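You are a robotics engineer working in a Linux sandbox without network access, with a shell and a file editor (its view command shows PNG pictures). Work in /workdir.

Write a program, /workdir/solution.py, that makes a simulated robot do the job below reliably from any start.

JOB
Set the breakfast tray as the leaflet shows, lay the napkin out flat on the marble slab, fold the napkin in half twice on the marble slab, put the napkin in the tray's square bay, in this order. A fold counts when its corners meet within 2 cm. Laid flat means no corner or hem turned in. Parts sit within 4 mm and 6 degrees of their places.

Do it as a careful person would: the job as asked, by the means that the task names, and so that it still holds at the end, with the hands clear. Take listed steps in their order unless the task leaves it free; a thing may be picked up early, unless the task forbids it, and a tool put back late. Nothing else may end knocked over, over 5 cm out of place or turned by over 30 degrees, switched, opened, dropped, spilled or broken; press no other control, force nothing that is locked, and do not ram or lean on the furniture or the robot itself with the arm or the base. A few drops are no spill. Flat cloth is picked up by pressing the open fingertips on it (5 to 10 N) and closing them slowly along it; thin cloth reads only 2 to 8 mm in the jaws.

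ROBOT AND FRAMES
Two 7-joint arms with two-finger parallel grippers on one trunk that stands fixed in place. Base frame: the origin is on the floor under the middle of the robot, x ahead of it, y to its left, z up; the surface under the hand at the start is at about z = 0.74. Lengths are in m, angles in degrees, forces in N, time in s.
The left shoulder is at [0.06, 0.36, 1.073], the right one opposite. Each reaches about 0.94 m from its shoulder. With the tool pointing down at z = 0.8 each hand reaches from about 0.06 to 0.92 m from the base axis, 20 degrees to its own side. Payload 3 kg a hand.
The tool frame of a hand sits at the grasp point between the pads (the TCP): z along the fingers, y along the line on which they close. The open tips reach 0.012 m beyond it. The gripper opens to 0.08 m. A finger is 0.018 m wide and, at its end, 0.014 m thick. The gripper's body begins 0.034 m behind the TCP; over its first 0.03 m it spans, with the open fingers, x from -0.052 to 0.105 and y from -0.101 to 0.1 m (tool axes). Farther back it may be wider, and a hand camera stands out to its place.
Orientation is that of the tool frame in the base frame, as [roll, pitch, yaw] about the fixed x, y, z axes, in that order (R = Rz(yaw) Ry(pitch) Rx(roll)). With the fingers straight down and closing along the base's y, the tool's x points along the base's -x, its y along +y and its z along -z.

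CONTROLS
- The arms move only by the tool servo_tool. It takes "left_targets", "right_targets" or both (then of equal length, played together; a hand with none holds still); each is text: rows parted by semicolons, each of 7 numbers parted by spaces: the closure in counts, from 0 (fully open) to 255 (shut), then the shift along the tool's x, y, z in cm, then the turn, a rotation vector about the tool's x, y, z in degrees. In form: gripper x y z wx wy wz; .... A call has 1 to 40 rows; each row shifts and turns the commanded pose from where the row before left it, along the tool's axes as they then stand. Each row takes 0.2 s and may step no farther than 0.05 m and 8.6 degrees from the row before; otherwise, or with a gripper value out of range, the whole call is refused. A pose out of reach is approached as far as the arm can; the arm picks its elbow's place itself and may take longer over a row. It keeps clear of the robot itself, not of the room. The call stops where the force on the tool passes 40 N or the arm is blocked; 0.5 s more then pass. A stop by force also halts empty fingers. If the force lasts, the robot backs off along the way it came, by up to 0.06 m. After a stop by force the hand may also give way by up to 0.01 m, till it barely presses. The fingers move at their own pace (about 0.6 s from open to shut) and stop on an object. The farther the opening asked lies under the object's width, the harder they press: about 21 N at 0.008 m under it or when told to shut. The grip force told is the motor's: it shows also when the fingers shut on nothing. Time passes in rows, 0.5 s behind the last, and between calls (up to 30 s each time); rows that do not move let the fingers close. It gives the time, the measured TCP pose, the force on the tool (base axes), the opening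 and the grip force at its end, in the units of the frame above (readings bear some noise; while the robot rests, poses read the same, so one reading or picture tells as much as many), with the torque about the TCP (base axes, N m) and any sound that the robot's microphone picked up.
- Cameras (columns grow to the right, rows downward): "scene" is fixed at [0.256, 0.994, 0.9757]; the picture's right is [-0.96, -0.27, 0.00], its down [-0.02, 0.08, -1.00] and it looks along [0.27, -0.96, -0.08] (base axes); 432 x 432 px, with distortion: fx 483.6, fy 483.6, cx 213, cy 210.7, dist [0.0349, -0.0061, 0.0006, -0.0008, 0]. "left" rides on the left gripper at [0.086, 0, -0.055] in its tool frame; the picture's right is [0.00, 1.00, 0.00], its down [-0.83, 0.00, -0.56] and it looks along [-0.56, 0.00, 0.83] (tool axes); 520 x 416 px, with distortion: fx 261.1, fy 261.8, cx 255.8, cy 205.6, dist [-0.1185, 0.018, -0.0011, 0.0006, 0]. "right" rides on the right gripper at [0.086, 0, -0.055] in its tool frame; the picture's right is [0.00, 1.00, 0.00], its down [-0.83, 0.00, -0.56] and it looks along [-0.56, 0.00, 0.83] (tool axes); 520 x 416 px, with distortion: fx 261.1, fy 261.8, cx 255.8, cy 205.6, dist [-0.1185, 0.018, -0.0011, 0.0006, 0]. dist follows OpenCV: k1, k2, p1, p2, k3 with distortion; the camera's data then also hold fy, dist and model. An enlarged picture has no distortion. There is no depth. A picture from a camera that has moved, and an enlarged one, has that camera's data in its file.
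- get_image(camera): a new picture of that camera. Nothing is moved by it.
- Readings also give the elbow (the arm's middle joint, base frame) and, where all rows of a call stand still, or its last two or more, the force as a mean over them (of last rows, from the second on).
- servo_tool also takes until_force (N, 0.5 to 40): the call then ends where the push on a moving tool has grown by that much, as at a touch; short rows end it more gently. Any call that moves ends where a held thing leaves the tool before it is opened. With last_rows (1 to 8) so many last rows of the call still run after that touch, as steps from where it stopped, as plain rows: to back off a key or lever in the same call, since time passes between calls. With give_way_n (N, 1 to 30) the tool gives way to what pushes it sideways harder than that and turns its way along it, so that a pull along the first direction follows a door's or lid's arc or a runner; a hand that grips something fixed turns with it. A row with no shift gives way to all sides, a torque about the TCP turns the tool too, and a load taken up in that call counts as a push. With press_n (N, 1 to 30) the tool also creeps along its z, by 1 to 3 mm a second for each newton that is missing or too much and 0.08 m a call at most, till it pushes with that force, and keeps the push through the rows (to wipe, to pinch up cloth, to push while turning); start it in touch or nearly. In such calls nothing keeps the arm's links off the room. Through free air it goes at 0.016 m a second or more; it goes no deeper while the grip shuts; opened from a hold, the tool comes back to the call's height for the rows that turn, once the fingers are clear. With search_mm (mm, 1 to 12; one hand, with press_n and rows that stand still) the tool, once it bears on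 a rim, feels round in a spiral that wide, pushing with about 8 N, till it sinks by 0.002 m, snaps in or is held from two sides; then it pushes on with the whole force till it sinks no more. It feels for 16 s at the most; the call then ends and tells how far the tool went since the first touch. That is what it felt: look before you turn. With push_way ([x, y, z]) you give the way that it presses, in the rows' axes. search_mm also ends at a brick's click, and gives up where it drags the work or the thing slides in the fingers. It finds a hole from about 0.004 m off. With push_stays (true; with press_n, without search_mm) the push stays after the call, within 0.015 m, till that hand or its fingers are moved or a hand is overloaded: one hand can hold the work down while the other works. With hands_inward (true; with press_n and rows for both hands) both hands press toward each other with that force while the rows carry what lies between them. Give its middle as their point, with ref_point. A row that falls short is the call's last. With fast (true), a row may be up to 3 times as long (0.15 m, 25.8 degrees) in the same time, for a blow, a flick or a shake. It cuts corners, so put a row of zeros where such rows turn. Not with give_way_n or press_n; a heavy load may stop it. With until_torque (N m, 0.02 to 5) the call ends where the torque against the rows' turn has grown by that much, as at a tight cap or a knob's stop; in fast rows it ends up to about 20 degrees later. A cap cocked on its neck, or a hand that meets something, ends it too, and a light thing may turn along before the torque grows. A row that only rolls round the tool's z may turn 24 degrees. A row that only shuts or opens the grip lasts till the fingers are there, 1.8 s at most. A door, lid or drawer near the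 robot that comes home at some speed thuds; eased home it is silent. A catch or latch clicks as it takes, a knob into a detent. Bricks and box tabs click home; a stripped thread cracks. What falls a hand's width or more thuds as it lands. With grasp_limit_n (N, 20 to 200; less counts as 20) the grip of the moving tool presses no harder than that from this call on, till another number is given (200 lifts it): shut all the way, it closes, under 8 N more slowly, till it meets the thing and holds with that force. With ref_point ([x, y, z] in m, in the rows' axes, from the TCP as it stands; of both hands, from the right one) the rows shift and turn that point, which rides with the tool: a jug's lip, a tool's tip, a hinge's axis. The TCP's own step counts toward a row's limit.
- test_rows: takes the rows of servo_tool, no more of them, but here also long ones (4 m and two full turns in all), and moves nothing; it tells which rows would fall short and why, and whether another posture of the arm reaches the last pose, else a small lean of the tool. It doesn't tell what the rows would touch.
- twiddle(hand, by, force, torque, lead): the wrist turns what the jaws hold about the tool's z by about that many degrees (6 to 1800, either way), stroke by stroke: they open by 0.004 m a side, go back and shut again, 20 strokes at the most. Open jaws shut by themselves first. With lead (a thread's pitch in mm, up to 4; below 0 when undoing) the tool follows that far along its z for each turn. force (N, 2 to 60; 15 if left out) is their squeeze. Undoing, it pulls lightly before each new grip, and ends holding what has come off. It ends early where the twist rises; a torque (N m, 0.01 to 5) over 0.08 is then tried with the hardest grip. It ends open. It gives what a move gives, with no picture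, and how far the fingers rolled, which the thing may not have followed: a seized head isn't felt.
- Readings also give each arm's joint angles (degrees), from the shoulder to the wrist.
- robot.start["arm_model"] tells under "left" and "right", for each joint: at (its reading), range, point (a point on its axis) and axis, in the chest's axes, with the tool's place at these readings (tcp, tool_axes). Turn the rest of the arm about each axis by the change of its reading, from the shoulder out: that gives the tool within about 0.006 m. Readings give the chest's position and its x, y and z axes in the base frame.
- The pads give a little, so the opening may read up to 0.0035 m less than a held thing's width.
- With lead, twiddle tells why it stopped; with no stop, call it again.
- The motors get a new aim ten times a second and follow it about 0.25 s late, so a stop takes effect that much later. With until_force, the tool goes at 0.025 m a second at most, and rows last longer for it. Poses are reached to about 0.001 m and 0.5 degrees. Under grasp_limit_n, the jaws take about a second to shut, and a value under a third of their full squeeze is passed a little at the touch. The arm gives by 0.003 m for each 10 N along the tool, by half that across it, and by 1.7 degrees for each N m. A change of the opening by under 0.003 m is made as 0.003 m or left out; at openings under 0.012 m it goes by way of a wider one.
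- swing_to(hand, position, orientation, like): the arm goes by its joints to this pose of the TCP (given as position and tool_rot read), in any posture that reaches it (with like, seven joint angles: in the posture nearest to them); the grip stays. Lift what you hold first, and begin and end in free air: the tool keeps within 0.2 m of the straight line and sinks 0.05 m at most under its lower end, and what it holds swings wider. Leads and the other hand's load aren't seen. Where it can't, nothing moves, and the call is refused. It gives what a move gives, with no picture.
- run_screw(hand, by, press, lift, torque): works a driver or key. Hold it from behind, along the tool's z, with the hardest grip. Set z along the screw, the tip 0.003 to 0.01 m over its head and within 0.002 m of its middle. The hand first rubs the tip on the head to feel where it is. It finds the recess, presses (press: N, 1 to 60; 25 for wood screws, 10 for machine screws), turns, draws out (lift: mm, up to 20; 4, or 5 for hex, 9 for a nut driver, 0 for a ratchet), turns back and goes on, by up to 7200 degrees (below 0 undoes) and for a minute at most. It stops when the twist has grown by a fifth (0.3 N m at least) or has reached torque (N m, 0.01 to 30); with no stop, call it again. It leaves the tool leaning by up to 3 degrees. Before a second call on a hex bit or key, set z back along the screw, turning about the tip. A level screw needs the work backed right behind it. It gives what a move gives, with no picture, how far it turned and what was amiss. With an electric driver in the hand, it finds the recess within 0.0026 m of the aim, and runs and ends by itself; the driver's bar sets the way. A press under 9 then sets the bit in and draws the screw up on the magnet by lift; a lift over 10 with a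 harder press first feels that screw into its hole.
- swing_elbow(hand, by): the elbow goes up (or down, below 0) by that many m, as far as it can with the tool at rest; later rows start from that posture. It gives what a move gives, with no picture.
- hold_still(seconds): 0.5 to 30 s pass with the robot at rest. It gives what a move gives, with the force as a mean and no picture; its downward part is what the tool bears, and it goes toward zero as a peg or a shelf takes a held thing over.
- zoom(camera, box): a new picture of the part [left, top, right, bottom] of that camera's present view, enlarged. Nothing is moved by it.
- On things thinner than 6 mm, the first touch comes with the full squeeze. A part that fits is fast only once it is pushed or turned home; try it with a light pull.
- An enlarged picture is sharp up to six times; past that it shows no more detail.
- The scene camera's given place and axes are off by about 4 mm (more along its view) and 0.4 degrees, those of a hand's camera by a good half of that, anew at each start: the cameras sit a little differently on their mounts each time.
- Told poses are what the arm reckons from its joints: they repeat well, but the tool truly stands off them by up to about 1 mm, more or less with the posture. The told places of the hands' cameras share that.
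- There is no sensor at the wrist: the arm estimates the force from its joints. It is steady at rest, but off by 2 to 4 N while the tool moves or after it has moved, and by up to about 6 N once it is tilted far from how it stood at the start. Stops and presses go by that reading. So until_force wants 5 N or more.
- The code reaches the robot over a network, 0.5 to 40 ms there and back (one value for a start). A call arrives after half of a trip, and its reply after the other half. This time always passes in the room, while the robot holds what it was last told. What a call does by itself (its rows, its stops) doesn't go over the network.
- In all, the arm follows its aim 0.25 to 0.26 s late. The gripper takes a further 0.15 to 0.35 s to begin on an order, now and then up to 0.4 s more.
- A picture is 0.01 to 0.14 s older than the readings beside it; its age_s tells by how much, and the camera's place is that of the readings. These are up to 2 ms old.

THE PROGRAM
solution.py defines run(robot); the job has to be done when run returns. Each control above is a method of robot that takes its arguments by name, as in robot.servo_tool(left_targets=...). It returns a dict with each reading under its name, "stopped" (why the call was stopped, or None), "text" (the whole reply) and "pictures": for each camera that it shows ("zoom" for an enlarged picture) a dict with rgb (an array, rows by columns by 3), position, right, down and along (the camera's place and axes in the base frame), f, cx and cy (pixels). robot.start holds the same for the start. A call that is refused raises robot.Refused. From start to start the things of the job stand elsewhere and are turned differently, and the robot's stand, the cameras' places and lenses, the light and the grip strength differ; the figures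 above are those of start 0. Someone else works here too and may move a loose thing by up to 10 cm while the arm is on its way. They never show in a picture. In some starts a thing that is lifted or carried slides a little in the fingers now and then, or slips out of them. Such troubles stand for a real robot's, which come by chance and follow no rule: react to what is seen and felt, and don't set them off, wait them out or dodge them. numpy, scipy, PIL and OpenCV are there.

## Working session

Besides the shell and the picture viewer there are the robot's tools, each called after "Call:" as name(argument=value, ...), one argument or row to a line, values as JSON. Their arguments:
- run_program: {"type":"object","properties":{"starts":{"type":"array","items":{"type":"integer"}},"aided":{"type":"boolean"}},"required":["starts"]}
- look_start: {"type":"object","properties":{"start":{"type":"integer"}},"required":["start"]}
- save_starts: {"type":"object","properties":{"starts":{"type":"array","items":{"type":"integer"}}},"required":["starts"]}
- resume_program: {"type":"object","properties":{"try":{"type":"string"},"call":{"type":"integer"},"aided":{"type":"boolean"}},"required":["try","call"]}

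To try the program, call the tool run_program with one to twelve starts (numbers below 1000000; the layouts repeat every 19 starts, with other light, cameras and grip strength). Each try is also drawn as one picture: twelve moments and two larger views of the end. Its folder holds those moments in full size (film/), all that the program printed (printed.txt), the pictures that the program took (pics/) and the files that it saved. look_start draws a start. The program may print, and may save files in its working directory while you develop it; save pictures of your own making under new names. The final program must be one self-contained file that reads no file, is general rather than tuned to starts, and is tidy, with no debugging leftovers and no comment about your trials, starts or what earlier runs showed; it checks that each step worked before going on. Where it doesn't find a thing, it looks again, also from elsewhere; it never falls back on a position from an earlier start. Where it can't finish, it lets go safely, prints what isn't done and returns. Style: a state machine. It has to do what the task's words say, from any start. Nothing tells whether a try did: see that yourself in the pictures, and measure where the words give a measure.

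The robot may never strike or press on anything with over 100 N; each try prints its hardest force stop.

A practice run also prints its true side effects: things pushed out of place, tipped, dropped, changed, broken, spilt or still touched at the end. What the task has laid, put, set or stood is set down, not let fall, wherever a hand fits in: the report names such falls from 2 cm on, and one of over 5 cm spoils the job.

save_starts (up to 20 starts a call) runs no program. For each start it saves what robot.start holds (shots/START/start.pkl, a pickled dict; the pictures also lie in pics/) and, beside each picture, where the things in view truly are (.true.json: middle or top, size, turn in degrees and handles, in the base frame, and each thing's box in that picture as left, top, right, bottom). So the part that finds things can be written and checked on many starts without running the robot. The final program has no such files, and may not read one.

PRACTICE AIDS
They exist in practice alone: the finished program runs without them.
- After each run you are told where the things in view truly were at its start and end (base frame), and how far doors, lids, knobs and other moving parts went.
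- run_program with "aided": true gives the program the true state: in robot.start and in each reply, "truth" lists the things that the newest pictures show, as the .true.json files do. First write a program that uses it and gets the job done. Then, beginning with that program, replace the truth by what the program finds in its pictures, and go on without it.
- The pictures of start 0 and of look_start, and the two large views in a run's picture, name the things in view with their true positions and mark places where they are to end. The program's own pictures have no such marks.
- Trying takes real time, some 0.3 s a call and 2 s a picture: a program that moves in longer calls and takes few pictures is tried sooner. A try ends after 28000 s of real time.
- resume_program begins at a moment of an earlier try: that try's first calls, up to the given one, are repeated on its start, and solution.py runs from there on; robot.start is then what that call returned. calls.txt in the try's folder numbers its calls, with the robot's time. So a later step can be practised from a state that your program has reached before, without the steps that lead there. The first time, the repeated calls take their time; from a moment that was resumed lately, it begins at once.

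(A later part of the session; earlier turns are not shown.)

```bash
cd /workdir; sed -n 312,442p src/70_napkin.py
```

```text
        if not self.cell.travel(hand, at_height(first, HOVER)):
            raise Trouble("the hand cannot get over the napkin")
        self.touch(hand, first)
        z = arms.aim[hand][2]
        stopped = arms.move(hand, pose(via, z, first[3]), pose(beyond, z, yaw + turn / 2), step=0.008, turn=4, press_n=4, settle=1)
        arms.aim[hand] = arms.measured(hand)
        print("  slide", stopped, arms.aim[hand])  #dev
        arms.move(hand, at_height(arms.aim[hand], HOVER), step=0.02)
        self.heading += goal[2] - start[2]

    def slide_to_middle(self):
        """Slides the napkin onto the slab, as near to its middle as the leaflet allows.

        The fingers take it by the part that goes ahead, for cloth that is pushed buckles.
        """
        sheet = self.sheet
        goal = self.place(min(self.leaflet_foot() - 0.006, 0.14) - sheet.size[0] / 2, self.line)
        lead = unit(bearing(to_frame(sheet.frame, goal[:2]))) * np.maximum(sheet.size / 2 - 0.06, 0)
        self.slide(*(np.append(to_world(frame, lead), frame[2]) for frame in (sheet.frame, goal)))

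    def turn_side_near(self):
        """Turns a napkin that has a side hem turned in, so that the other side faces the robot."""
        sheet = self.sheet
        side = max(HANDS, key=lambda hand: sum(self.open_corner(far, hand).score for far in (False, True)))
        half_turn = np.array([0, 0, 45 * SIDE[side]])
        self.drag(sheet.frame - half_turn, self.place(TABLE_EDGE + 0.03 + sheet.size[1] / 2, self.line) + half_turn, 0.13)
        self.heading = self.room.slab[2]

    def drag(self, start, goal, half):
        """Presses the fingers of both hands on the napkin, on either side of one frame, and draws it to the other."""
        arms, turn = self.arms, goal[2] - start[2]
        way = paths(*(side_by_side(frame, TIP + 0.003 * (self.folds or 0), half)
                      for frame in np.linspace(start, goal, 2 + int(abs(turn) / 15))))
        for hand in ("right", "left"):
            first, *rest = way[hand]
            arms.set_opening(hand, 0.02)
            with self.cell.keeping_off(OTHER[hand]):
                if not self.cell.travel(hand, at_height(first, HOVER)):
                    raise Trouble(f"the {hand} hand cannot get over the napkin")
            self.touch(hand, first)
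            lag = 0.0015 * unit(bearing(rest[-1] - first))
            way[hand] = [at_height(shifted(p, *lag), arms.aim[hand][2]) for p in rest]
        stopped = arms.move_both(way, step=0.008, turn=4, press_n=4, settle=1)
        arms.aim = {hand: arms.measured(hand) for hand in HANDS}
        print("  drag", stopped, *[(arms.aim[h] - way[h][-1])[:3] * 1000 for h in HANDS], arms.force("left"), arms.force("right"))  #dev
        arms.move_both({hand: [at_height(arms.aim[hand], HOVER)] for hand in HANDS}, step=0.02)
        self.heading += turn

    def offer(self):
        """Slides the napkin till the noted end sticks out over the table's edge: by its middle where it has to be turned.

        An end that droops cannot be pushed back. So a turn stops short, and what is too far out is first pulled well in.
        """
        too_far = self.excess_overhang().max() > 0.005
        end, self.end = self.end, None
        goal, half = self.place(self.brink, self.line), max(end.width / 2 - 0.035, 0.065)
        if self.folds == 2 or abs(wrap(goal[2] - end.frame[2])) > 40:
            goal = ahead(goal, 0.007 * (self.folds != 2))
            self.slide(*(ahead(frame, FOLDED_SIZE[self.folds][0] / 2) for frame in (end.frame, goal)))
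        else:
            goal, behind = (ahead(goal, 0.025), 0.2) if too_far else (goal, 0.055)
            self.drag(ahead(end.frame, behind), ahead(goal, behind), half)
        self.end = end._replace(frame=goal)

    def under_end(self, hands, lean, out, z, opening=OPEN):
        """The poses at the noted end that have the lower fingertips that far out from the table's edge and that far over it."""
        places = self.end_places(*((0.022, 0.012) if self.folds == 1 else (0.016 if len(hands) == 2 else self.end.width / 2,) * 2))
        leaning = side_by_side(self.place(0, self.line), 0, (places["left"] - places["right"])[1] / 2, lean)
        poses = {}
        for hand in hands:
            _, across, along = axes(leaning[hand]).T
            tip = lift(self.room.on_slab(TABLE_EDGE - out, places[hand][1]), TABLE + z)
            poses[hand] = np.append(tip + SIDE[hand] * opening / 2 * across - TIP * along, leaning[hand][3:])
        return poses

    def scoop(self, hands):
        """Gets a finger of each hand under the overhanging end, lifts that on it and shuts the jaws on it."""
        arms, folds = self.arms, self.folds or 0
        depth, height = 0.028 - 0.003 * folds, 0.007 + 0.005 * folds
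        way = ((0.042, 0.02), (0.019, -depth), (0.007, -depth), (0.007, -0.004), (0.002, height))
        for hand in hands:
            ready = self.place(max(-0.17, READY_X - self.room.slab[0]), self.line)
            arms.swing(hand, side_by_side(ready, READY_Z, 0.16, SCOOP_LEANS[0])[hand], -120)
            arms.set_opening(hand, OPEN)
        for lean in SCOOP_LEANS:
            stages = [self.under_end(hands, lean, *place) for place in way]
            if arms.reaches(paths(stages[0], self.under_end(hands, lean, 0.024, -depth - 0.005))):
                break
        stopped = arms.move_both(paths(stages[0]), step=0.03) or arms.move_both(paths(*stages[1:]), step=0.006, settle=1)
        print("  joints", lean, *[arms.reading[hand + "_joint angles"] for hand in hands], stopped)  #dev
        snap(arms.robot, "under")  #dev
        if stopped or arms.move_fingers(self.under_end(hands, lean, *way[-1], 0), 0, 18):
            raise Trouble("the fingers did not get under the napkin")
        intool(self, "shut")  #dev
        [fingers(self, hand, "shut") for hand in hands]  #dev
        bunched = folds < 2 and max(arms.opening(hand) for hand in hands) > 0.007
        self.regripping = not self.regripping and (bunched or (folds == 1 and arms.opening("left") < TWO_LAYERS))
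        if self.regripping or not all(self.holds(hand) for hand in hands):
            arms.move_fingers(stages[-1], OPEN, 10)
            arms.move_both(paths(*stages[::-1]), step=0.01)
            raise Trouble("the napkin's end was not well caught")

    def lift_end(self, x, z):
        """Lifts the noted end by both sides to that place and draws it taut.

        Gives the line between the hands, how far left of the end's middle that is, and half of their span.
        """
        arms, end = self.arms, self.end
        self.scoop(("right", "left"))
        self.end, self.folds = None, None
        middle, half = (arms.aim["left"] + arms.aim["right"])[:2] / 2, self.half_span()
        line, aside = to_frame(self.room.slab, middle)[1], to_frame(end.frame, middle)[1]
        self.carry(paths(side_by_side(self.place(-0.215, line), 0.08, half, CARRY_LEAN),
                         side_by_side(self.place(x, line), z, half, CARRY_LEAN)), step=0.02, settle=2)
        arms.move_both(paths(side_by_side(self.place(x, line), z, half + 0.013, CARRY_LEAN)), step=0.0015, until_force=5)
        print("  taut", half, self.half_span(), end.width, aside, arms.force("left"), arms.force("right"))  #dev
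        intool(self, "taut")  #dev
        return line, aside, self.half_span() - 0.0015

    # laying it flat

    def take(self, hand, grip, yaw):
        """Takes the napkin by a corner, where a close look shows that, or by a place on its rim, each time deeper in."""
        place = grip.frame[:2]
        self.missed.append(place)
        print("  take", hand, grip)  #dev
        way, pitch = self.hover(hand, grip, yaw)
        for depth in (0.0, 0.008, 0.016):
            if grip.kind:
                view = self.arms.look(hand)
                grip, depth = fit_corner(view, grip, 0.024, 12), 0.0
```

```bash
cd /workdir; cat src/60_cloth.py; cat dev/devlog.py; cat dev/ed.py; cat dev/f3.py; cat dev/sm.py
```

```text
# ---------------------------------------------------------------- finding the napkin

NAPKIN = 0.32
CHECK, BAND, FIRST_BAND = 0.0333, 0.0148, 0.002
CLOTH = TABLE + 0.002
DEEP_SHADE = 1.25
KINDS = ((0, 0), (1, 0), (1, 1), (0, 1))

Corner = collections.namedtuple("Corner", "frame kind score")
Sheet = collections.namedtuple("Sheet", "frame size fill points rim", defaults=(1, None, None))
End = collections.namedtuple("End", "frame width points dyes")


def gingham(points, kind, blur=0.003):
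    """How deeply the napkin is dyed at points given from one of its corners; the kind tells which corner it is."""
    along = np.where(kind, NAPKIN - points, points)
    band = np.clip((BAND / 2 - np.abs(wrap(along - FIRST_BAND, CHECK))) / blur + 0.5, 0, 1)
    inside = np.clip((NAPKIN / 2 - np.abs(along - NAPKIN / 2)) / blur + 0.5, 0, 1)
    return np.float32(band.mean(-1) * inside.prod(-1))


def dye_at(view, points, z=CLOTH):
    """What a view shows at these points: 0 for cream or no cloth, 0.5 for pink, 1 for red; and which are in sight."""
    tones, seen = view.tones_at(lift(points, z))
    return np.float32(np.interp(redness(tones), (0.05, 0.13, 0.35, 0.65), (0, 0.5, 0.5, 1))), seen


def corner_weight(points):
    """How much each point about a corner counts: the cloth by its tip, and more so the bare ground beside it."""
    beyond, within = norm(np.minimum(points, 0)), norm(np.maximum(points, 0))
    ground = (beyond > 0.003) & (beyond < 0.019) & (within < 0.05)
    return np.float32(np.where(ground, 4.0, (beyond <= 0.003) & (within < 0.062)))


def fit_patch(view, points, dyes, weights, frame, shift, turn, z=CLOTH):
    """The frame near the given one at which the view shows these dyes best, and how well, up to 1."""
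    step, swivel = min(0.003, shift / 2), np.degrees(1.3 / norm(points).max())
    frames = frames_around(frame, (shift, shift, turn), (step, step, swivel * step))
    while True:
        forward, left = (unit(frames[:, None, 2] + angle) for angle in (0, 90))
        shown, seen = dye_at(view, frames[:, None, :2] + points[:, :1] * forward + points[:, 1:] * left, z)
        misfit = np.where(seen, (np.minimum(shown, dyes.max()) - dyes) ** 2, 0.04)
        scores = 1 - misfit @ weights / weights.sum() / 0.07
        frame = frames[scores.argmax()]
        if step < 0.0006:
            return frame, scores.max()
        step /= 2.5
        steps = np.array([step, step, swivel * step])
        frames = frames_around(frame, 2 * steps, steps)


def fit_corner(view, corner, shift=0.004, turn=8):
    """The corner where the view shows it. One of no kind is just a square end of cloth, of any number of layers."""
    points = make_grid((-0.018, -0.018), (0.068, 0.068), 0.003).reshape(-1, 2)
    points = points[corner_weight(points) > 0]
    weights = corner_weight(points)
    if corner.kind:
        dyes = gingham(points, corner.kind)
    else:
        dyes = np.float32(0.5 * np.clip(points / 0.003 + 0.5, 0, 1).prod(-1))
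        weights = np.where(weights > 1, weights, 0.5)
    frame, score = fit_patch(view, points, dyes, weights, corner.frame, shift, turn)
    return Corner(frame, corner.kind, score)


def layer_shift(view, corner):
    """How far the top layer's corner lies within the outline of a folded napkin, told by the place of its checks.

    Endless where the checks do not run on evenly from there, as where a flap lies on them.
    """
    outline = fit_corner(view, corner._replace(kind=None), 0.012, 6).frame
    tip, face = (make_grid((0.004, 0.004), (side, side), side / 25).reshape(-1, 2) for side in (0.075, 0.135))
    guess = np.append(to_world(outline, (0.0105, 0.0105)), outline[2])
    frame, _ = fit_patch(view, tip, gingham(tip, corner.kind), np.ones(len(tip)), guess, 0.0155, 8, CLOTH + 0.004)
    _, evenness = fit_patch(view, face, gingham(face, corner.kind, 0.005), np.ones(len(face)), frame, 0.004, 4, CLOTH + 0.004)
    print("  even", round(evenness, 2))  #dev
    return to_frame(outline, frame[:2]).max() if evenness > 0.45 else np.inf


def sheet_corner(sheet, far, hand):
    """The corner of a sheet's rectangle at its far or near end, on that hand's side."""
    signs = np.array([1 if far else -1, SIDE[hand]])
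    return Corner(np.append(to_world(sheet.frame, signs * sheet.size / 2), sheet.frame[2] + bearing(-signs) - 45), None, 0)


def find_sheet(view, grid, heading):
    """The ground that the napkin covers, with the rectangle round it, turned nearest to that heading; or None."""
    step = norm(grid[1, 0] - grid[0, 0])
    shown, seen = dye_at(view, grid)
    dyed, light = (shown > 0.25) & seen, view.tones_at(lift(grid, CLOTH))[0][..., 2]
    if dyed.any():
        dyed &= light > np.median(light[dyed]) - DEEP_SHADE
    dyed = cv2.morphologyEx(np.uint8(dyed), cv2.MORPH_OPEN, np.ones((3, 3)))
    reach = round(0.02 / step)
    disc = cv2.getStructuringElement(cv2.MORPH_ELLIPSE, (2 * reach + 1,) * 2)
    labels, count = ndimage.label(cv2.morphologyEx(np.pad(dyed, reach + 1), cv2.MORPH_CLOSE, disc))
    if not count:
        return None
    covered = ndimage.binary_fill_holes(labels == 1 + np.bincount(labels.ravel())[1:].argmax())
    covered = covered[reach + 1:-reach - 1, reach + 1:-reach - 1]
    points = grid[covered]
    if len(points) * step ** 2 < 0.004:
        return None
    rim = max(cv2.findContours(np.uint8(covered), cv2.RETR_EXTERNAL, cv2.CHAIN_APPROX_NONE)[0], key=len)[::6, 0]
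    middle, _, angle = cv2.minAreaRect(np.float32(points))
    frame = np.array([*middle, heading + wrap(angle - heading, 90)])
    size = np.ptp(to_frame(frame, points), axis=0)
    return Sheet(frame, size, len(points) * step ** 2 / np.prod(size + step / 2), points, grid[rim[:, 1], rim[:, 0]])


def end_between(view, left, right, z):
    """The end of the napkin between two places, with the checks behind it, by which it is known again."""
    frame, width = np.append((left + right) / 2, bearing(left - right) - 90), norm(left - right)
    points = make_grid((0.035, -width / 2 - 0.012), (0.115, width / 2 + 0.012), 0.005).reshape(-1, 2)
    return End(frame, width, points, dye_at(view, to_world(frame, points), z)[0])


def follow_end(view, end, z):
    """That end where the view shows it, near where it should be; or None."""
    frame, score = fit_patch(view, end.points, end.dyes, np.ones(len(end.points)), end.frame, 0.012, 5, z)
    print("  follow", (frame - end.frame) * [1000, 1000, 1], round(score, 2))  #dev
    return end._replace(frame=frame) if score > 0.7 else None


def find_corners(view, low, high):
    """The corners of the napkin that lie open on bare ground within these bounds, the plainest first."""
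    grid, around = make_grid(low - 0.072, high + 0.072, 0.002), make_grid((-0.072, -0.072), (0.072, 0.072), 0.002)
    shown, seen = dye_at(view, grid)
    plan = np.float32(np.where(seen, shown, 0.2))
    choices = [(heading, kind) for heading in np.arange(0, 360, 7.5) for kind in KINDS]
    misfits = []
    for heading, kind in choices:
        points = to_frame(np.array([0, 0, heading]), around)
        weights = corner_weight(points)
        misfits.append(cv2.matchTemplate(plan, gingham(points, kind, 0.005), cv2.TM_SQDIFF,
                                         mask=np.sqrt(weights / weights.sum())))
    least, choice = np.min(misfits, 0), np.argmin(misfits, 0)
    corners = []
    for i, j in np.argwhere((least == ndimage.minimum_filter(least, 21)) & (least < 0.04)):
        heading, kind = choices[choice[i, j]]
        corners.append(fit_corner(view, Corner(np.append(grid[i + 36, j + 36], heading), kind, 0)))
    return sorted(corners, key=lambda corner: -corner.score)


def find_grips(view, sheet):
    """The places to take the napkin by: its open corners, and places on its rim, scored by how like a corner they are."""
    corners = find_corners(view, sheet.points.min(0) - 0.02, sheet.points.max(0) + 0.02)
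    grips = [corner for corner in corners if corner.score > 0.9]
    around = [sheet.points[norm(sheet.points - place) < 0.045] for place in sheet.rim]
    usual = np.percentile([len(points) for points in around], 70)
    for place, points in zip(sheet.rim, around):
        likeness = max([0.5] + [c.score - norm(c.frame[:2] - place) for c in corners if norm(c.frame[:2] - place) < 0.03])
        if all(norm(grip.frame[:2] - place) > 0.04 for grip in grips if grip.kind):
            inward = bearing(points.mean(0) - place)
            grips.append(Corner(np.append(place - 0.005 * unit(inward), inward - 45), None,
                                likeness - 0.75 * max(len(points) / usual - 0.6, 0)))
    return sorted(grips, key=lambda grip: -grip.score)

# ---- dev only
import pickle as _pk, time as _time
_logf = open('log.txt', 'a')
np.set_printoptions(precision=4, suppress=True, linewidth=200)
NO_TRAY = globals().get('NO_TRAY', False)
DEV_CAP = globals().get("DEV_CAP", 1600)
def print(*a, end='\n'):
    _logf.write(' '.join(map(str, a)) + end); _logf.flush()
_N = [0]
def keep(name, view):
    _pk.dump(dict(pic=dict(rgb=view.rgb, f=view.focal[0], fy=view.focal[1], cx=view.middle[0], cy=view.middle[1], dist=view.dist, position=view.told_position,
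        right=view.told_axes[:, 0], down=view.told_axes[:, 1], along=view.told_axes[:, 2]), tool=view.tool, opening=view.opening, cw=(view.correction, view.white)), open(name + '.pkl', 'wb'))
    return view
import itertools as _it
COUNT = _it.count(100)
_run = run
def run(robot):
    import traceback
    global VARIANT
    VARIANT = VARIANTS(robot) if 'VARIANTS' in globals() else int(abs(robot.start['pictures']['scene']['position'][0]) * 1e4) if 'scene' in robot.start.get('pictures', {}) else 0
    try:
        _run(robot)
    except Exception:
        print('CRASH', traceback.format_exc())
_SEQ = _it.count(0)
_SC = {}
def snap(robot, tag, picture=True):
    if 'p' not in _SC: _SC['p'] = robot.get_image(camera='scene')['pictures']['scene']
    p = _SC['p']; c = _SC.get('S', np.array([.57, 0])); d = np.array([c[0] - .05, c[1] - .04, .8]) - p['position']
    w = d @ p['along']; x = p['cx'] + p['f'] * (d @ p['right']) / w; y = p['cy'] + p['f'] * (d @ p['down']) / w; r = p['f'] * .27 / w
    H, W = p['rgb'].shape[:2]
    r = robot.zoom(camera='scene', box=[int(max(x - r, 0)), int(max(y - .8 * r, 0)), int(min(x + r, W)), int(min(y + .8 * r, H))])
    cv2.imwrite(f's{next(_SEQ):02d}_{tag.split()[0]}.png', r['pictures']['zoom']['rgb'][..., ::-1])
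    for t in r.get('truth', []):
        if 'tray' in t['name'] and 'centre' in t:
            if norm(np.subtract(_SC.setdefault('tray', t['centre']), t['centre'])) > .0015: print('TRAYMOVED', tag, _SC['tray'], t['centre']); _SC['tray'] = t['centre']
    for t in r.get('truth', []):
        if t['name'] == 'napkin':
            print('NAP', tag, t['own_corners'], t['lies_open'], t['top_z']); return np.array(t['own_corners'])
    print('NAP', tag)
def note(view, corners=(), tag='c'):
    n = next(_SEQ); keep(f'v{n:02d}_{tag}', view); _pk.dump([tuple(c) for c in corners], open(f'c{n:02d}.pkl', 'wb'))
    print(f'  v{n:02d}', *['%d%d %.2f (%.3f %.3f %.0f)' % (*(c.kind or (9, 9)), c.score, *c.frame) for c in corners])
def fingers(n, hand, tag):
    a = n.arms; t = a.measured(hand)
    note(a.zoom(hand, t[:3] + box_points((-.01, .01), (-.03, .03), (-.01, .03)) @ axes(t).T), (), tag)
def report(robot, tag):
    T = snap(robot, tag)
    if T is not None:
        pairs = sorted((norm(T[i] - T[j]) * 1000, norm((T[i] - T[j])[:2]) * 1000) for i in range(4) for j in range(i))
        print('PAIRS', tag, ' '.join('%.0f/%.0f' % p for p in pairs), 'z', np.round((T[:, 2] - TABLE) * 1000))
def watch(job, state):
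    if state.name in 'SPREAD SMOOTH TURN HANG_OUT MIDDLE OFFER FOLD STOW CENTRE FREE_NAPKIN'.split():
        report(job.arms.robot, state.name + str(job.napkin.folds or 0))
def intool(n, tag):
    a = n.arms; T = snap(a.robot, tag)
    for h in HANDS if T is not None else ():
        m = a.measured(h); r = (T - m[:3]) @ axes(m) * 1000
        print('  intool', h, a.opening(h), *[np.round(x, 1) for x in r if norm(x) < 45])
NM={'blue coffee beaker':'beaker','small honey pot':'honey pot','yellow egg cup':'egg cup','boiled egg':'egg','salt shaker':'salt shaker','pepper shaker':'pepper shaker','green butter pot':'butter pot','wooden egg rest':'egg rest'}
def truth(robot, name):
    r = robot.get_image(camera='scene')
    for t in r.get('truth', []):
        if NM.get(t['name']) == name: print('  TRUTH', {k: v for k, v in t.items() if k != 'box'})
def sub(f,a,b,n=1):
    f='/workdir/src/'+f
    s=open(f).read(); assert a in s,(f,a); open(f,'w').write(s.replace(a,b,n))
def between(f,a,b,new):
    f='/workdir/src/'+f
    s=open(f).read(); i=s.index(a); j=s.index(b,i) if b else len(s); open(f,'w').write(s[:i]+new+s[j:])
import sys,glob,re,numpy as np
from scipy.optimize import minimize
def arr(l): return np.array(eval(re.search(r'\[\[.*\]\]',l)[0]))
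def sets(runs):
  for d in sorted(x for a in runs for x in glob.glob('/workdir/runs/%s_*'%a)):
    try: L=open(d+'/log.txt').read().split('\n')
    except OSError: continue
    ks=[i for i,l in enumerate(L) if l.startswith('NAP FOLD2 [[')]
    for k in ks:
        li=lambda p,k=k:[i for i,l in enumerate(L[:k+1]) if l.startswith(p) and '[[' in l]
        k2,k1=li('NAP k1')[-1],li('NAP k1')[-2]
        K,K1,F,F1=arr(L[k2]),arr(L[k1]),arr(L[k]),arr(L[li('NAP FOLD1')[-1]])
        o=np.argsort(-K[:,2]); top,bot=o[:2],o[2:]; held1=set(np.argsort(-K1[:,2])[:2])
        t_in=[i for i in top if i in held1]; t_out=[i for i in top if i not in held1]; b_in=[i for i in bot if i in held1]; b_out=[i for i in bot if i not in held1]
        if len(t_in)!=1: continue
        order=[b_out[0],b_in[0],t_in[0],t_out[0]]
        nxt=[l for l in L[k+1:] if l.startswith('NAP STOW2 [[') or l.startswith('NAP FOLD')]
        S=arr(nxt[0])[order] if nxt and 'STOW' in nxt[0] else None
        yield dict(d=d,L=L,k=k,k2=k2,k1=k1,order=order,K=K[order],F=F[order],F1=F1[order],K1=K1[order],S=S)
mx=lambda T:max(np.linalg.norm(a-b) for a in T for b in T)*1000
if __name__=='__main__':
    R=[]
    for e in sets(sys.argv[1:]):
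        F=e['F']; S=e['S'] if e['S'] is not None else F
        sh=lambda v:F+np.outer([0,0,1,1],[*v,0])
        c=(F[:2].mean(0)-F[2:].mean(0))[:2]
        g=lambda T:[np.linalg.norm(T[0]-T[1])*1000,np.linalg.norm(T[2]-T[3])*1000]
        r=[*g(e['F1']),*g(F),mx(F),mx(F[:,:2]),mx(sh(c)),mx(sh((F[1]-F[2])[:2]+[.004,0])),mx(S),mx(S[:,:2])]
        R.append(r); print(e['d'][-12:],'f1 %2.0f %2.0f -> %2.0f %2.0f | 3D %2.0f 2D %2.0f | centroid %2.0f inner %2.0f | bay %2.0f %2.0f'%tuple(r),' z',np.round((F[:,2]-.74)*1000),np.round((S[:,2]-.747)*1000))
    R=np.array(R); print(R.mean(0).round(1),(R>20).mean(0).round(2),len(R))
import sys,glob,re,itertools
for d in sorted(glob.glob('/workdir/runs/%s*'%sys.argv[1])):
    try: L=open(d+'/log.txt').read().split('\n')
    except OSError: print(d.split('/')[-1],'no log'); continue
    out=[]
    for l in L:
        if l.startswith('PAIRS'):
            w=l.split(); t=w[1]
            if t.startswith('FREE'): continue
            if t[-1] in '0': out.append(t[:-1])
            else: out.append('%s[%s]'%(t,' '.join(w[2:4]) if t[-1]=='1' else w[7]))
        elif re.match('Trouble|CRASH|SKIP|TRAYMOVED|HARD|SHORT|Gave|The tray',l): out.append('<'+re.sub('Trouble while [^:]*: ','',l)[:11 if l.startswith('SHORT') else 48]+'>')
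        elif l.startswith('  inset') or l.startswith('VAR'): out.append(l.strip())
    res=[]; i=0
    while i<len(out):
        for k in (1,2,3):
            n=1
            while out[i+n*k:i+(n+1)*k]==out[i:i+k]: n+=1
            if n>1: res.append('(%s)x%d'%(' '.join(out[i:i+k]),n)); i+=n*k; break
        else: res.append(out[i]); i+=1
    t=[l for l in L if l.startswith('==')]
    print(d.split('/')[-1],' '.join(res).replace('FOLD_','').replace('_STRIP','').replace('SMOOTH','SM'), t[-1].split()[-1] if t else '')
```

```bash
cd /workdir/dev; for f in f6.py f7.py f8.py f9.py f10.py; do echo "#### $f"; cat $f; done; cat clib.py
```

```text
#### f6.py
from f4 import *
import pickle
R=[]
for e in sets(sys.argv[1:]):
    if mx(e['F'])>60: continue
    info(e); hem,side=e['hem'],e['side']; F=e['F']; L=e['L']
    near,s1=face(e['sv'],np.array([*e['ends'][0],-90]),(side,hem),(.15,.12),CLOTH+.002,lo=(.03,.012))
    far,s2=face(e['kv'][0],np.array([*e['est'][0][:2],180]),(1-hem,side),(.085,.11),CLOTH+.002)
    S=e['slab']; n=to_frame(S,near[:2]); en=to_frame(S,e['ends'][0])
    def A(p,a,b): return np.array(eval(re.search(r'\[\[.*\]\]',[l for l in L[a:b] if l.startswith(p)][-1])[0]))[e['order']]
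    E=A('NAP end',e['k2'],e['k']); sh=A('NAP shut',e['kf'],e['k2'])
    r=dict(name=e['d'][-12:],depP=-.242-n[0],depO=-.242-en[0],latP=n[1]-en[1],tx=F[2,0]-e['hand'][0],ox=F[3,0]-e['hand'][0],ty=F[2,1]-e['hand'][1],oy=F[3,1]-e['hand'][1],
      bx=F[1,0]-far[0],by=F[1,1]-far[1],cx=F[0,0]-far[0],cy=F[0,1]-far[1],fx=e['est'][0][0]-far[0],fy=e['est'][0][1]-far[1],ez=E[2,2]-.766,eoz=E[3,2]-.766,ey=E[2,1]-e['hand'][1],eoy=E[3,1]-e['hand'][1],
      z0=e['O'][2,2]-.74,out=e['taut'][1]-e['taut'][0],hx=e['hand'][0]-far[0],hy=e['hand'][1]-far[1],nang=(near[2]+90-S[2])/1000,fang=wrap(far[2]-180-S[2])/1000)
    R.append(r)
pickle.dump(R,open('/tmp/f6.pkl','wb'))
K=[k for k in R[0] if k!='name']; X=np.array([[r[k] for k in K] for r in R])*1000
print(' '*12,*['%4s'%k for k in K])
for r,x in zip(R,X): print(r['name'],*['%4.0f'%v for v in x])
print('mean        ',*['%4.0f'%v for v in X.mean(0)]); print('sd          ',*['%4.1f'%v for v in X.std(0)])
C=np.corrcoef(X.T)
for k in ('tx','ox','ty','oy','bx','cx','cy'): print('%12s'%k,*['%4.0f'%(v*100) for v in C[K.index(k)]])
#### f7.py
from f4 import *
import pickle
R={r['name']:r for r in pickle.load(open('/tmp/f6.pkl','rb'))}
D=[]
for e in sets(sys.argv[1:]):
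    if mx(e['F'])>60: continue
    r=R[e['d'][-12:]]; S=e['S']
    S=e['F'] if S is None else np.stack([S[:,1],-S[:,0],S[:,2]],1)
    D.append((e['F'],S,r))
def ev(fn,zs=1):
    best=None
    for ox in np.arange(-.008,.0081,.001):
      for oy in np.arange(-.008,.0081,.001):
        g=np.array([[mx((T+np.outer([0,0,1,1],[*(fn(r)+[ox,oy]),0]))*[1,1,zs]) for T in (F,S)] for F,S,r in D]).max(1)
        c=np.mean(1/(1+np.exp(-(g-19)/2)))
        if best is None or c<best[0]: best=(c,ox*1000,oy*1000,(g>20).sum(),g.mean(),np.sort(g)[-10:].round())
    return best
print('now',np.sort([max(mx(F),mx(S)) for F,S,r in D])[-12:].round())
for nm,fn in (('const',lambda r:np.zeros(2)),('far',lambda r:-np.array([r['fx'],r['fy']])),('far+lat/2',lambda r:-np.array([r['fx'],r['fy']+r['latP']/2])),
   ('hand',lambda r:-np.array([r['hx']+.018,r['hy']+.018])),('hand-dep',lambda r:-np.array([r['hx']+.018+.3*r['depP'],r['hy']+.018]))):
    print(nm,ev(fn)); print('   flat',ev(fn,0))
#### f8.py
import sys,glob,re,numpy as np,pickle
def arr(l): return np.array(eval(re.search(r'\[\[.*\]\]',l)[0]))
nums=lambda s:[float(x) for x in re.findall(r'-?\d+\.?\d*(?:e-?\d+)?',s)]
R=[]
for d in sorted(x for a in sys.argv[1:] for x in glob.glob('/workdir/runs/%s_*'%a)):
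    L=open(d+'/log.txt').read().split('\n'); S=np.array(nums([l for l in L if l.startswith('slab')][-1])[:3])
    for i,l in enumerate(L):
        if l.startswith('== FOLD '):
            j=next((k for k in range(i+1,len(L)) if L[k].startswith('==')),len(L)); blk=L[i+1:j]
            g=lambda p:[x for x in blk if x.startswith(p)]
            if not g('NAP FOLD1') or '[[' not in g('NAP FOLD1')[0]: continue
            O=arr([x for x in L[:i] if x.startswith('NAP') and '[[' in x][-1]); U=arr(g('NAP under')[0]); H=arr(g('NAP shut')[0]); K=arr(g('NAP k1')[0]); E=arr(g('NAP end')[-1]); F=arr(g('NAP FOLD')[0])
            top=np.argsort(-K[:,2])[:2]; bot=np.argsort(-K[:,2])[2:]
            top=top[np.argsort(-K[top,1])]; bot=bot[np.argsort(-K[bot,1])]
            car=[nums(x) for x in g('  carry')]; taut=nums(g('  taut')[0])
            ends=np.array(nums([x for x in L[:i] if x.startswith('  end')][-1])).reshape(2,2)
            for s,h in enumerate(('left','right')):
                sg=1-2*s; t,b=top[s],bot[s]
                it=[np.array(nums(re.findall(r'\[(.*?)\]',x)[0])) if '[' in x else np.full(3,np.nan) for x in g('  intool '+h)]
                hand=np.array(car[-1][5*s:5*s+2]); h0=car[0][5*s+1]
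                R.append(dict(name=d[-12:].replace('_start',' ')+h[0],idx=t/1000,over=S[0]-.225-O[t,0],depO=-.242-ends[s,0],droop=O[t,2]-.74,lat=sg*(O[t,1]-h0),ux=S[0]-.225-U[t,0],uz=U[t,2]-.74,uy=sg*(U[t,1]-h0),
                  sx=it[0][0]/1000,sz=it[0][2]/1000,tx=it[1][0]/1000,tz=it[1][2]/1000,w=car[0][5*s+4]*10,out=taut[1]-taut[0],lx=F[t,0]-hand[0],ly=sg*(F[t,1]-hand[1]),lz=F[t,2]-.74,bz=F[b,2]-.74,gap=np.linalg.norm(F[t]-F[b])))
K=[k for k in R[0] if k!='name']; X=np.array([[r[k] for k in K] for r in R])*1000
o=np.argsort(X[:,K.index('sx')])
print(' '*8,*['%4s'%k for k in K])
for i in o: print(R[i]['name'],*['%4.0f'%v for v in X[i]])
print('mean    ',*['%4.0f'%v for v in np.nanmean(X,0)]); print('sd      ',*['%4.1f'%v for v in np.nanstd(X,0)])
C=np.corrcoef(X[~np.isnan(X).any(1)].T)
for k in ('sx','sz','lx','ly','lz','gap'): print('%8s'%k,*['%4.0f'%(v*100) for v in C[K.index(k)]])
#### f9.py
from f4 import *
def arr(l): return np.array(eval(re.search(r'\[\[.*\]\]',l)[0]))
R=[]
for d in sorted(x for a in sys.argv[1:] for x in glob.glob('/workdir/runs/%s_*'%a)):
    L=open(d+'/log.txt').read().split('\n'); S=np.array(nums([l for l in L if l.startswith('slab')][-1])[:3])
    for i,l in enumerate(L):
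        if l.startswith('== FOLD '):
            j=next((k for k in range(i+1,len(L)) if L[k].startswith('==')),len(L)); blk=L[i+1:j]
            g=lambda p:[x for x in blk if x.startswith(p)]
            if not g('NAP FOLD1') or '[[' not in g('NAP FOLD1')[0]: continue
            hem,side=map(int,[x for x in L[:i] if x.startswith('  flat')][-1].split()[1])
            K=arr(g('NAP k1')[0]); F=arr(g('NAP FOLD')[0])
            top=np.argsort(-K[:,2])[:2]; bot=np.argsort(-K[:,2])[2:]
            top=top[np.argsort(-K[top,1])]; bot=bot[np.argsort(-K[bot,1])]
            vl=[x for x in blk if re.match(r'  v\d+ 99',x)]
            sv=V(d,[x.split()[0] for x in L[j:] if re.match(r'  v\d+ *$',x)][0]+'_survey')
            for s,h in enumerate(('left','right')):
                sg=np.array([1,1-2*s]); t,b=top[s],bot[s]
                est=np.array(nums(vl[s].split('(')[1])); est2=np.array(nums(vl[2+s].split('(')[1]))
                kind=((1-side,hem),(1-hem,1-side))[s]; tk=((side,hem),(1-hem,side))[s]
                sp=((.085,.11),(.11,.085))[s]
                P,sc=face(V(d,vl[s].split()[0]+'_k1'),np.array([*est[:2],(180,90)[s]]),kind,sp,CLOTH-.001,lo=(.015,.015))
                T,st=face(sv,np.array([*est[:2],(180,90)[s]]),tk,(.11,.11),CLOTH+.002,shift=.016)
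                r=dict(name=d[-12:].replace('_start',' ')+h[0],sc=sc/10,st=st/10,kz=K[b,2]-.74,fz=F[b,2]-.74)
                for nm,v in (('e',est[:2]-P[:2]),('l',est2[:2]-P[:2]),('k',K[b,:2]-P[:2]),('b',F[b,:2]-P[:2]),('T',T[:2]-P[:2]),('t',F[t,:2]-T[:2]),('g',F[t,:2]-F[b,:2])):
                    r[nm+'x'],r[nm+'y']=v*sg
                R.append(r)
K=[k for k in R[0] if k!='name']; X=np.array([[r[k] for k in K] for r in R])*1000
print(' '*8,*['%4s'%k for k in K])
for i in range(len(R)): print(R[i]['name'],*['%4.0f'%v for v in X[i]])
print('mean    ',*['%4.0f'%v for v in np.nanmean(X,0)]); print('sd      ',*['%4.1f'%v for v in np.nanstd(X,0)])
C=np.corrcoef(X.T)
for k in ('bx','by','gx','gy'): print('%8s'%k,*['%4.0f'%(v*100) for v in C[K.index(k)]])
c=lambda k:X[:,K.index(k)]
for a in 'xy': print(a,'now',c('g'+a).mean(),c('g'+a).std(),'pattern',(c('g'+a)-c('e'+a)).mean(),(c('g'+a)-c('e'+a)).std())
#### f10.py
from f4 import *
from offl import handler
R=[]
for e in sets(sys.argv[1:]):
    if mx(e['F'])>60: continue
    info(e); hem,side=e['hem'],e['side']; L=e['L']; F1=e['F1']
    n,_=handler(e['d'])
    k=[i for i,l in enumerate(L[:e['k']]) if l.startswith('NAP FOLD1')][-1]
    v=V(e['d'],[x.split()[0] for x in L[k:] if re.match(r'  v\d+ *$',x)][0]+'_survey')
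    sh=find_sheet(v,n.ground(),-90)
    A=face(v,np.array([*F1[2,:2],180]),(side,hem),(.13,.13),CLOTH+.002,shift=.016)[0]
    B=face(v,np.array([*F1[1,:2],90]),(1-hem,side),(.13,.13),CLOTH+.002,shift=.016)[0]
    ax=unit(bearing(B[:2]-A[:2])); mid=(A[:2]+B[:2])/2; out=unit(bearing(ax)+90)
    h=(sh.frame[:2]-mid)@ax
    r=dict(h=h,len=norm(B[:2]-A[:2])-.32,size=sh.size[0]-.32,wid=sh.size[1]-.16,near=(F1[2:,:2].mean(0)-A[:2])@ax,far=(F1[:2,:2].mean(0)-B[:2])@ax,to=(F1[3,:2]-A[:2])@ax,bo=(F1[0,:2]-B[:2])@ax,
       nl=(F1[3,:2]-A[:2])@out,fl=(F1[0,:2]-B[:2])@out,edge=(sh.frame[:2]-mid)@out+sh.size[1]/2,ang=wrap(bearing(ax)-sh.frame[2])/1000*5.6)
    R.append(r); print(e['d'][-12:],*['%4.0f'%(x*1000) for x in r.values()])
K=list(R[0]); X=np.array([[r[k] for k in K] for r in R])*1000
print(' '*12,*['%4s'%k for k in K]);print('mean        ',*['%4.0f'%v for v in np.nanmean(X,0)]); print('sd          ',*['%4.1f'%v for v in np.nanstd(X,0)])
C=np.corrcoef(X.T)
for k in ('near','far','to','bo','nl','fl'): print('%12s'%k,*['%4.0f'%(v*100) for v in C[K.index(k)]])
import sys; sys.path.insert(0,'/workdir/dev')
from lib import *
def P(f,white=(.11,.12)):
    pic=json.load(open(f+'.json')); pic['rgb']=cv2.imread(f+'.png')[...,::-1]
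    return View(pic,pose((0,0),3,0),.08,np.zeros(9),np.array(white))
def plan(v,c,half=.27,res=.0012,corners=(),pts=(),z=.742,txt=''):
    g=make_grid(np.array(c[:2])-half,np.array(c[:2])+half,res)[::-1,::-1]
    im=np.ascontiguousarray(v.sample(v.rgb,v.project(lift(g,z))))
    px=lambda p:(int(round((g[0,0,1]-p[1])/res)),int(round((g[0,0,0]-p[0])/res)))
    for k in corners:
        a,b,d=to_world(k.frame,[[.05,0],[0,0],[0,.05]])
        col=(0,255,0) if k.score>.7 else (0,128,255)
        cv2.line(im,px(a),px(b),col,1);cv2.line(im,px(b),px(d),col,1); cv2.putText(im,'%d%d %.2f'%(*k.kind,k.score),px(b),0,.45,col,1)
    for p in pts: cv2.circle(im,px(p),3,(255,255,0),1)
    return lab(im,txt)
def pic_after(d,t,kind='get_image'):
    calls=[l.split() for l in open(d+'/calls.txt') if 'get_image' in l or 'zoom' in l]
    files=sorted([f for f in glob.glob(d+'/pics/*.json') if not f.split('/')[-1].startswith('000') and 'true' not in f],key=lambda f:int(f.split('/')[-1].split('_')[0]))
    return [f[:-5] for c,f in zip(calls,files) if c[3]==kind and float(c[1])>t+.05]
```

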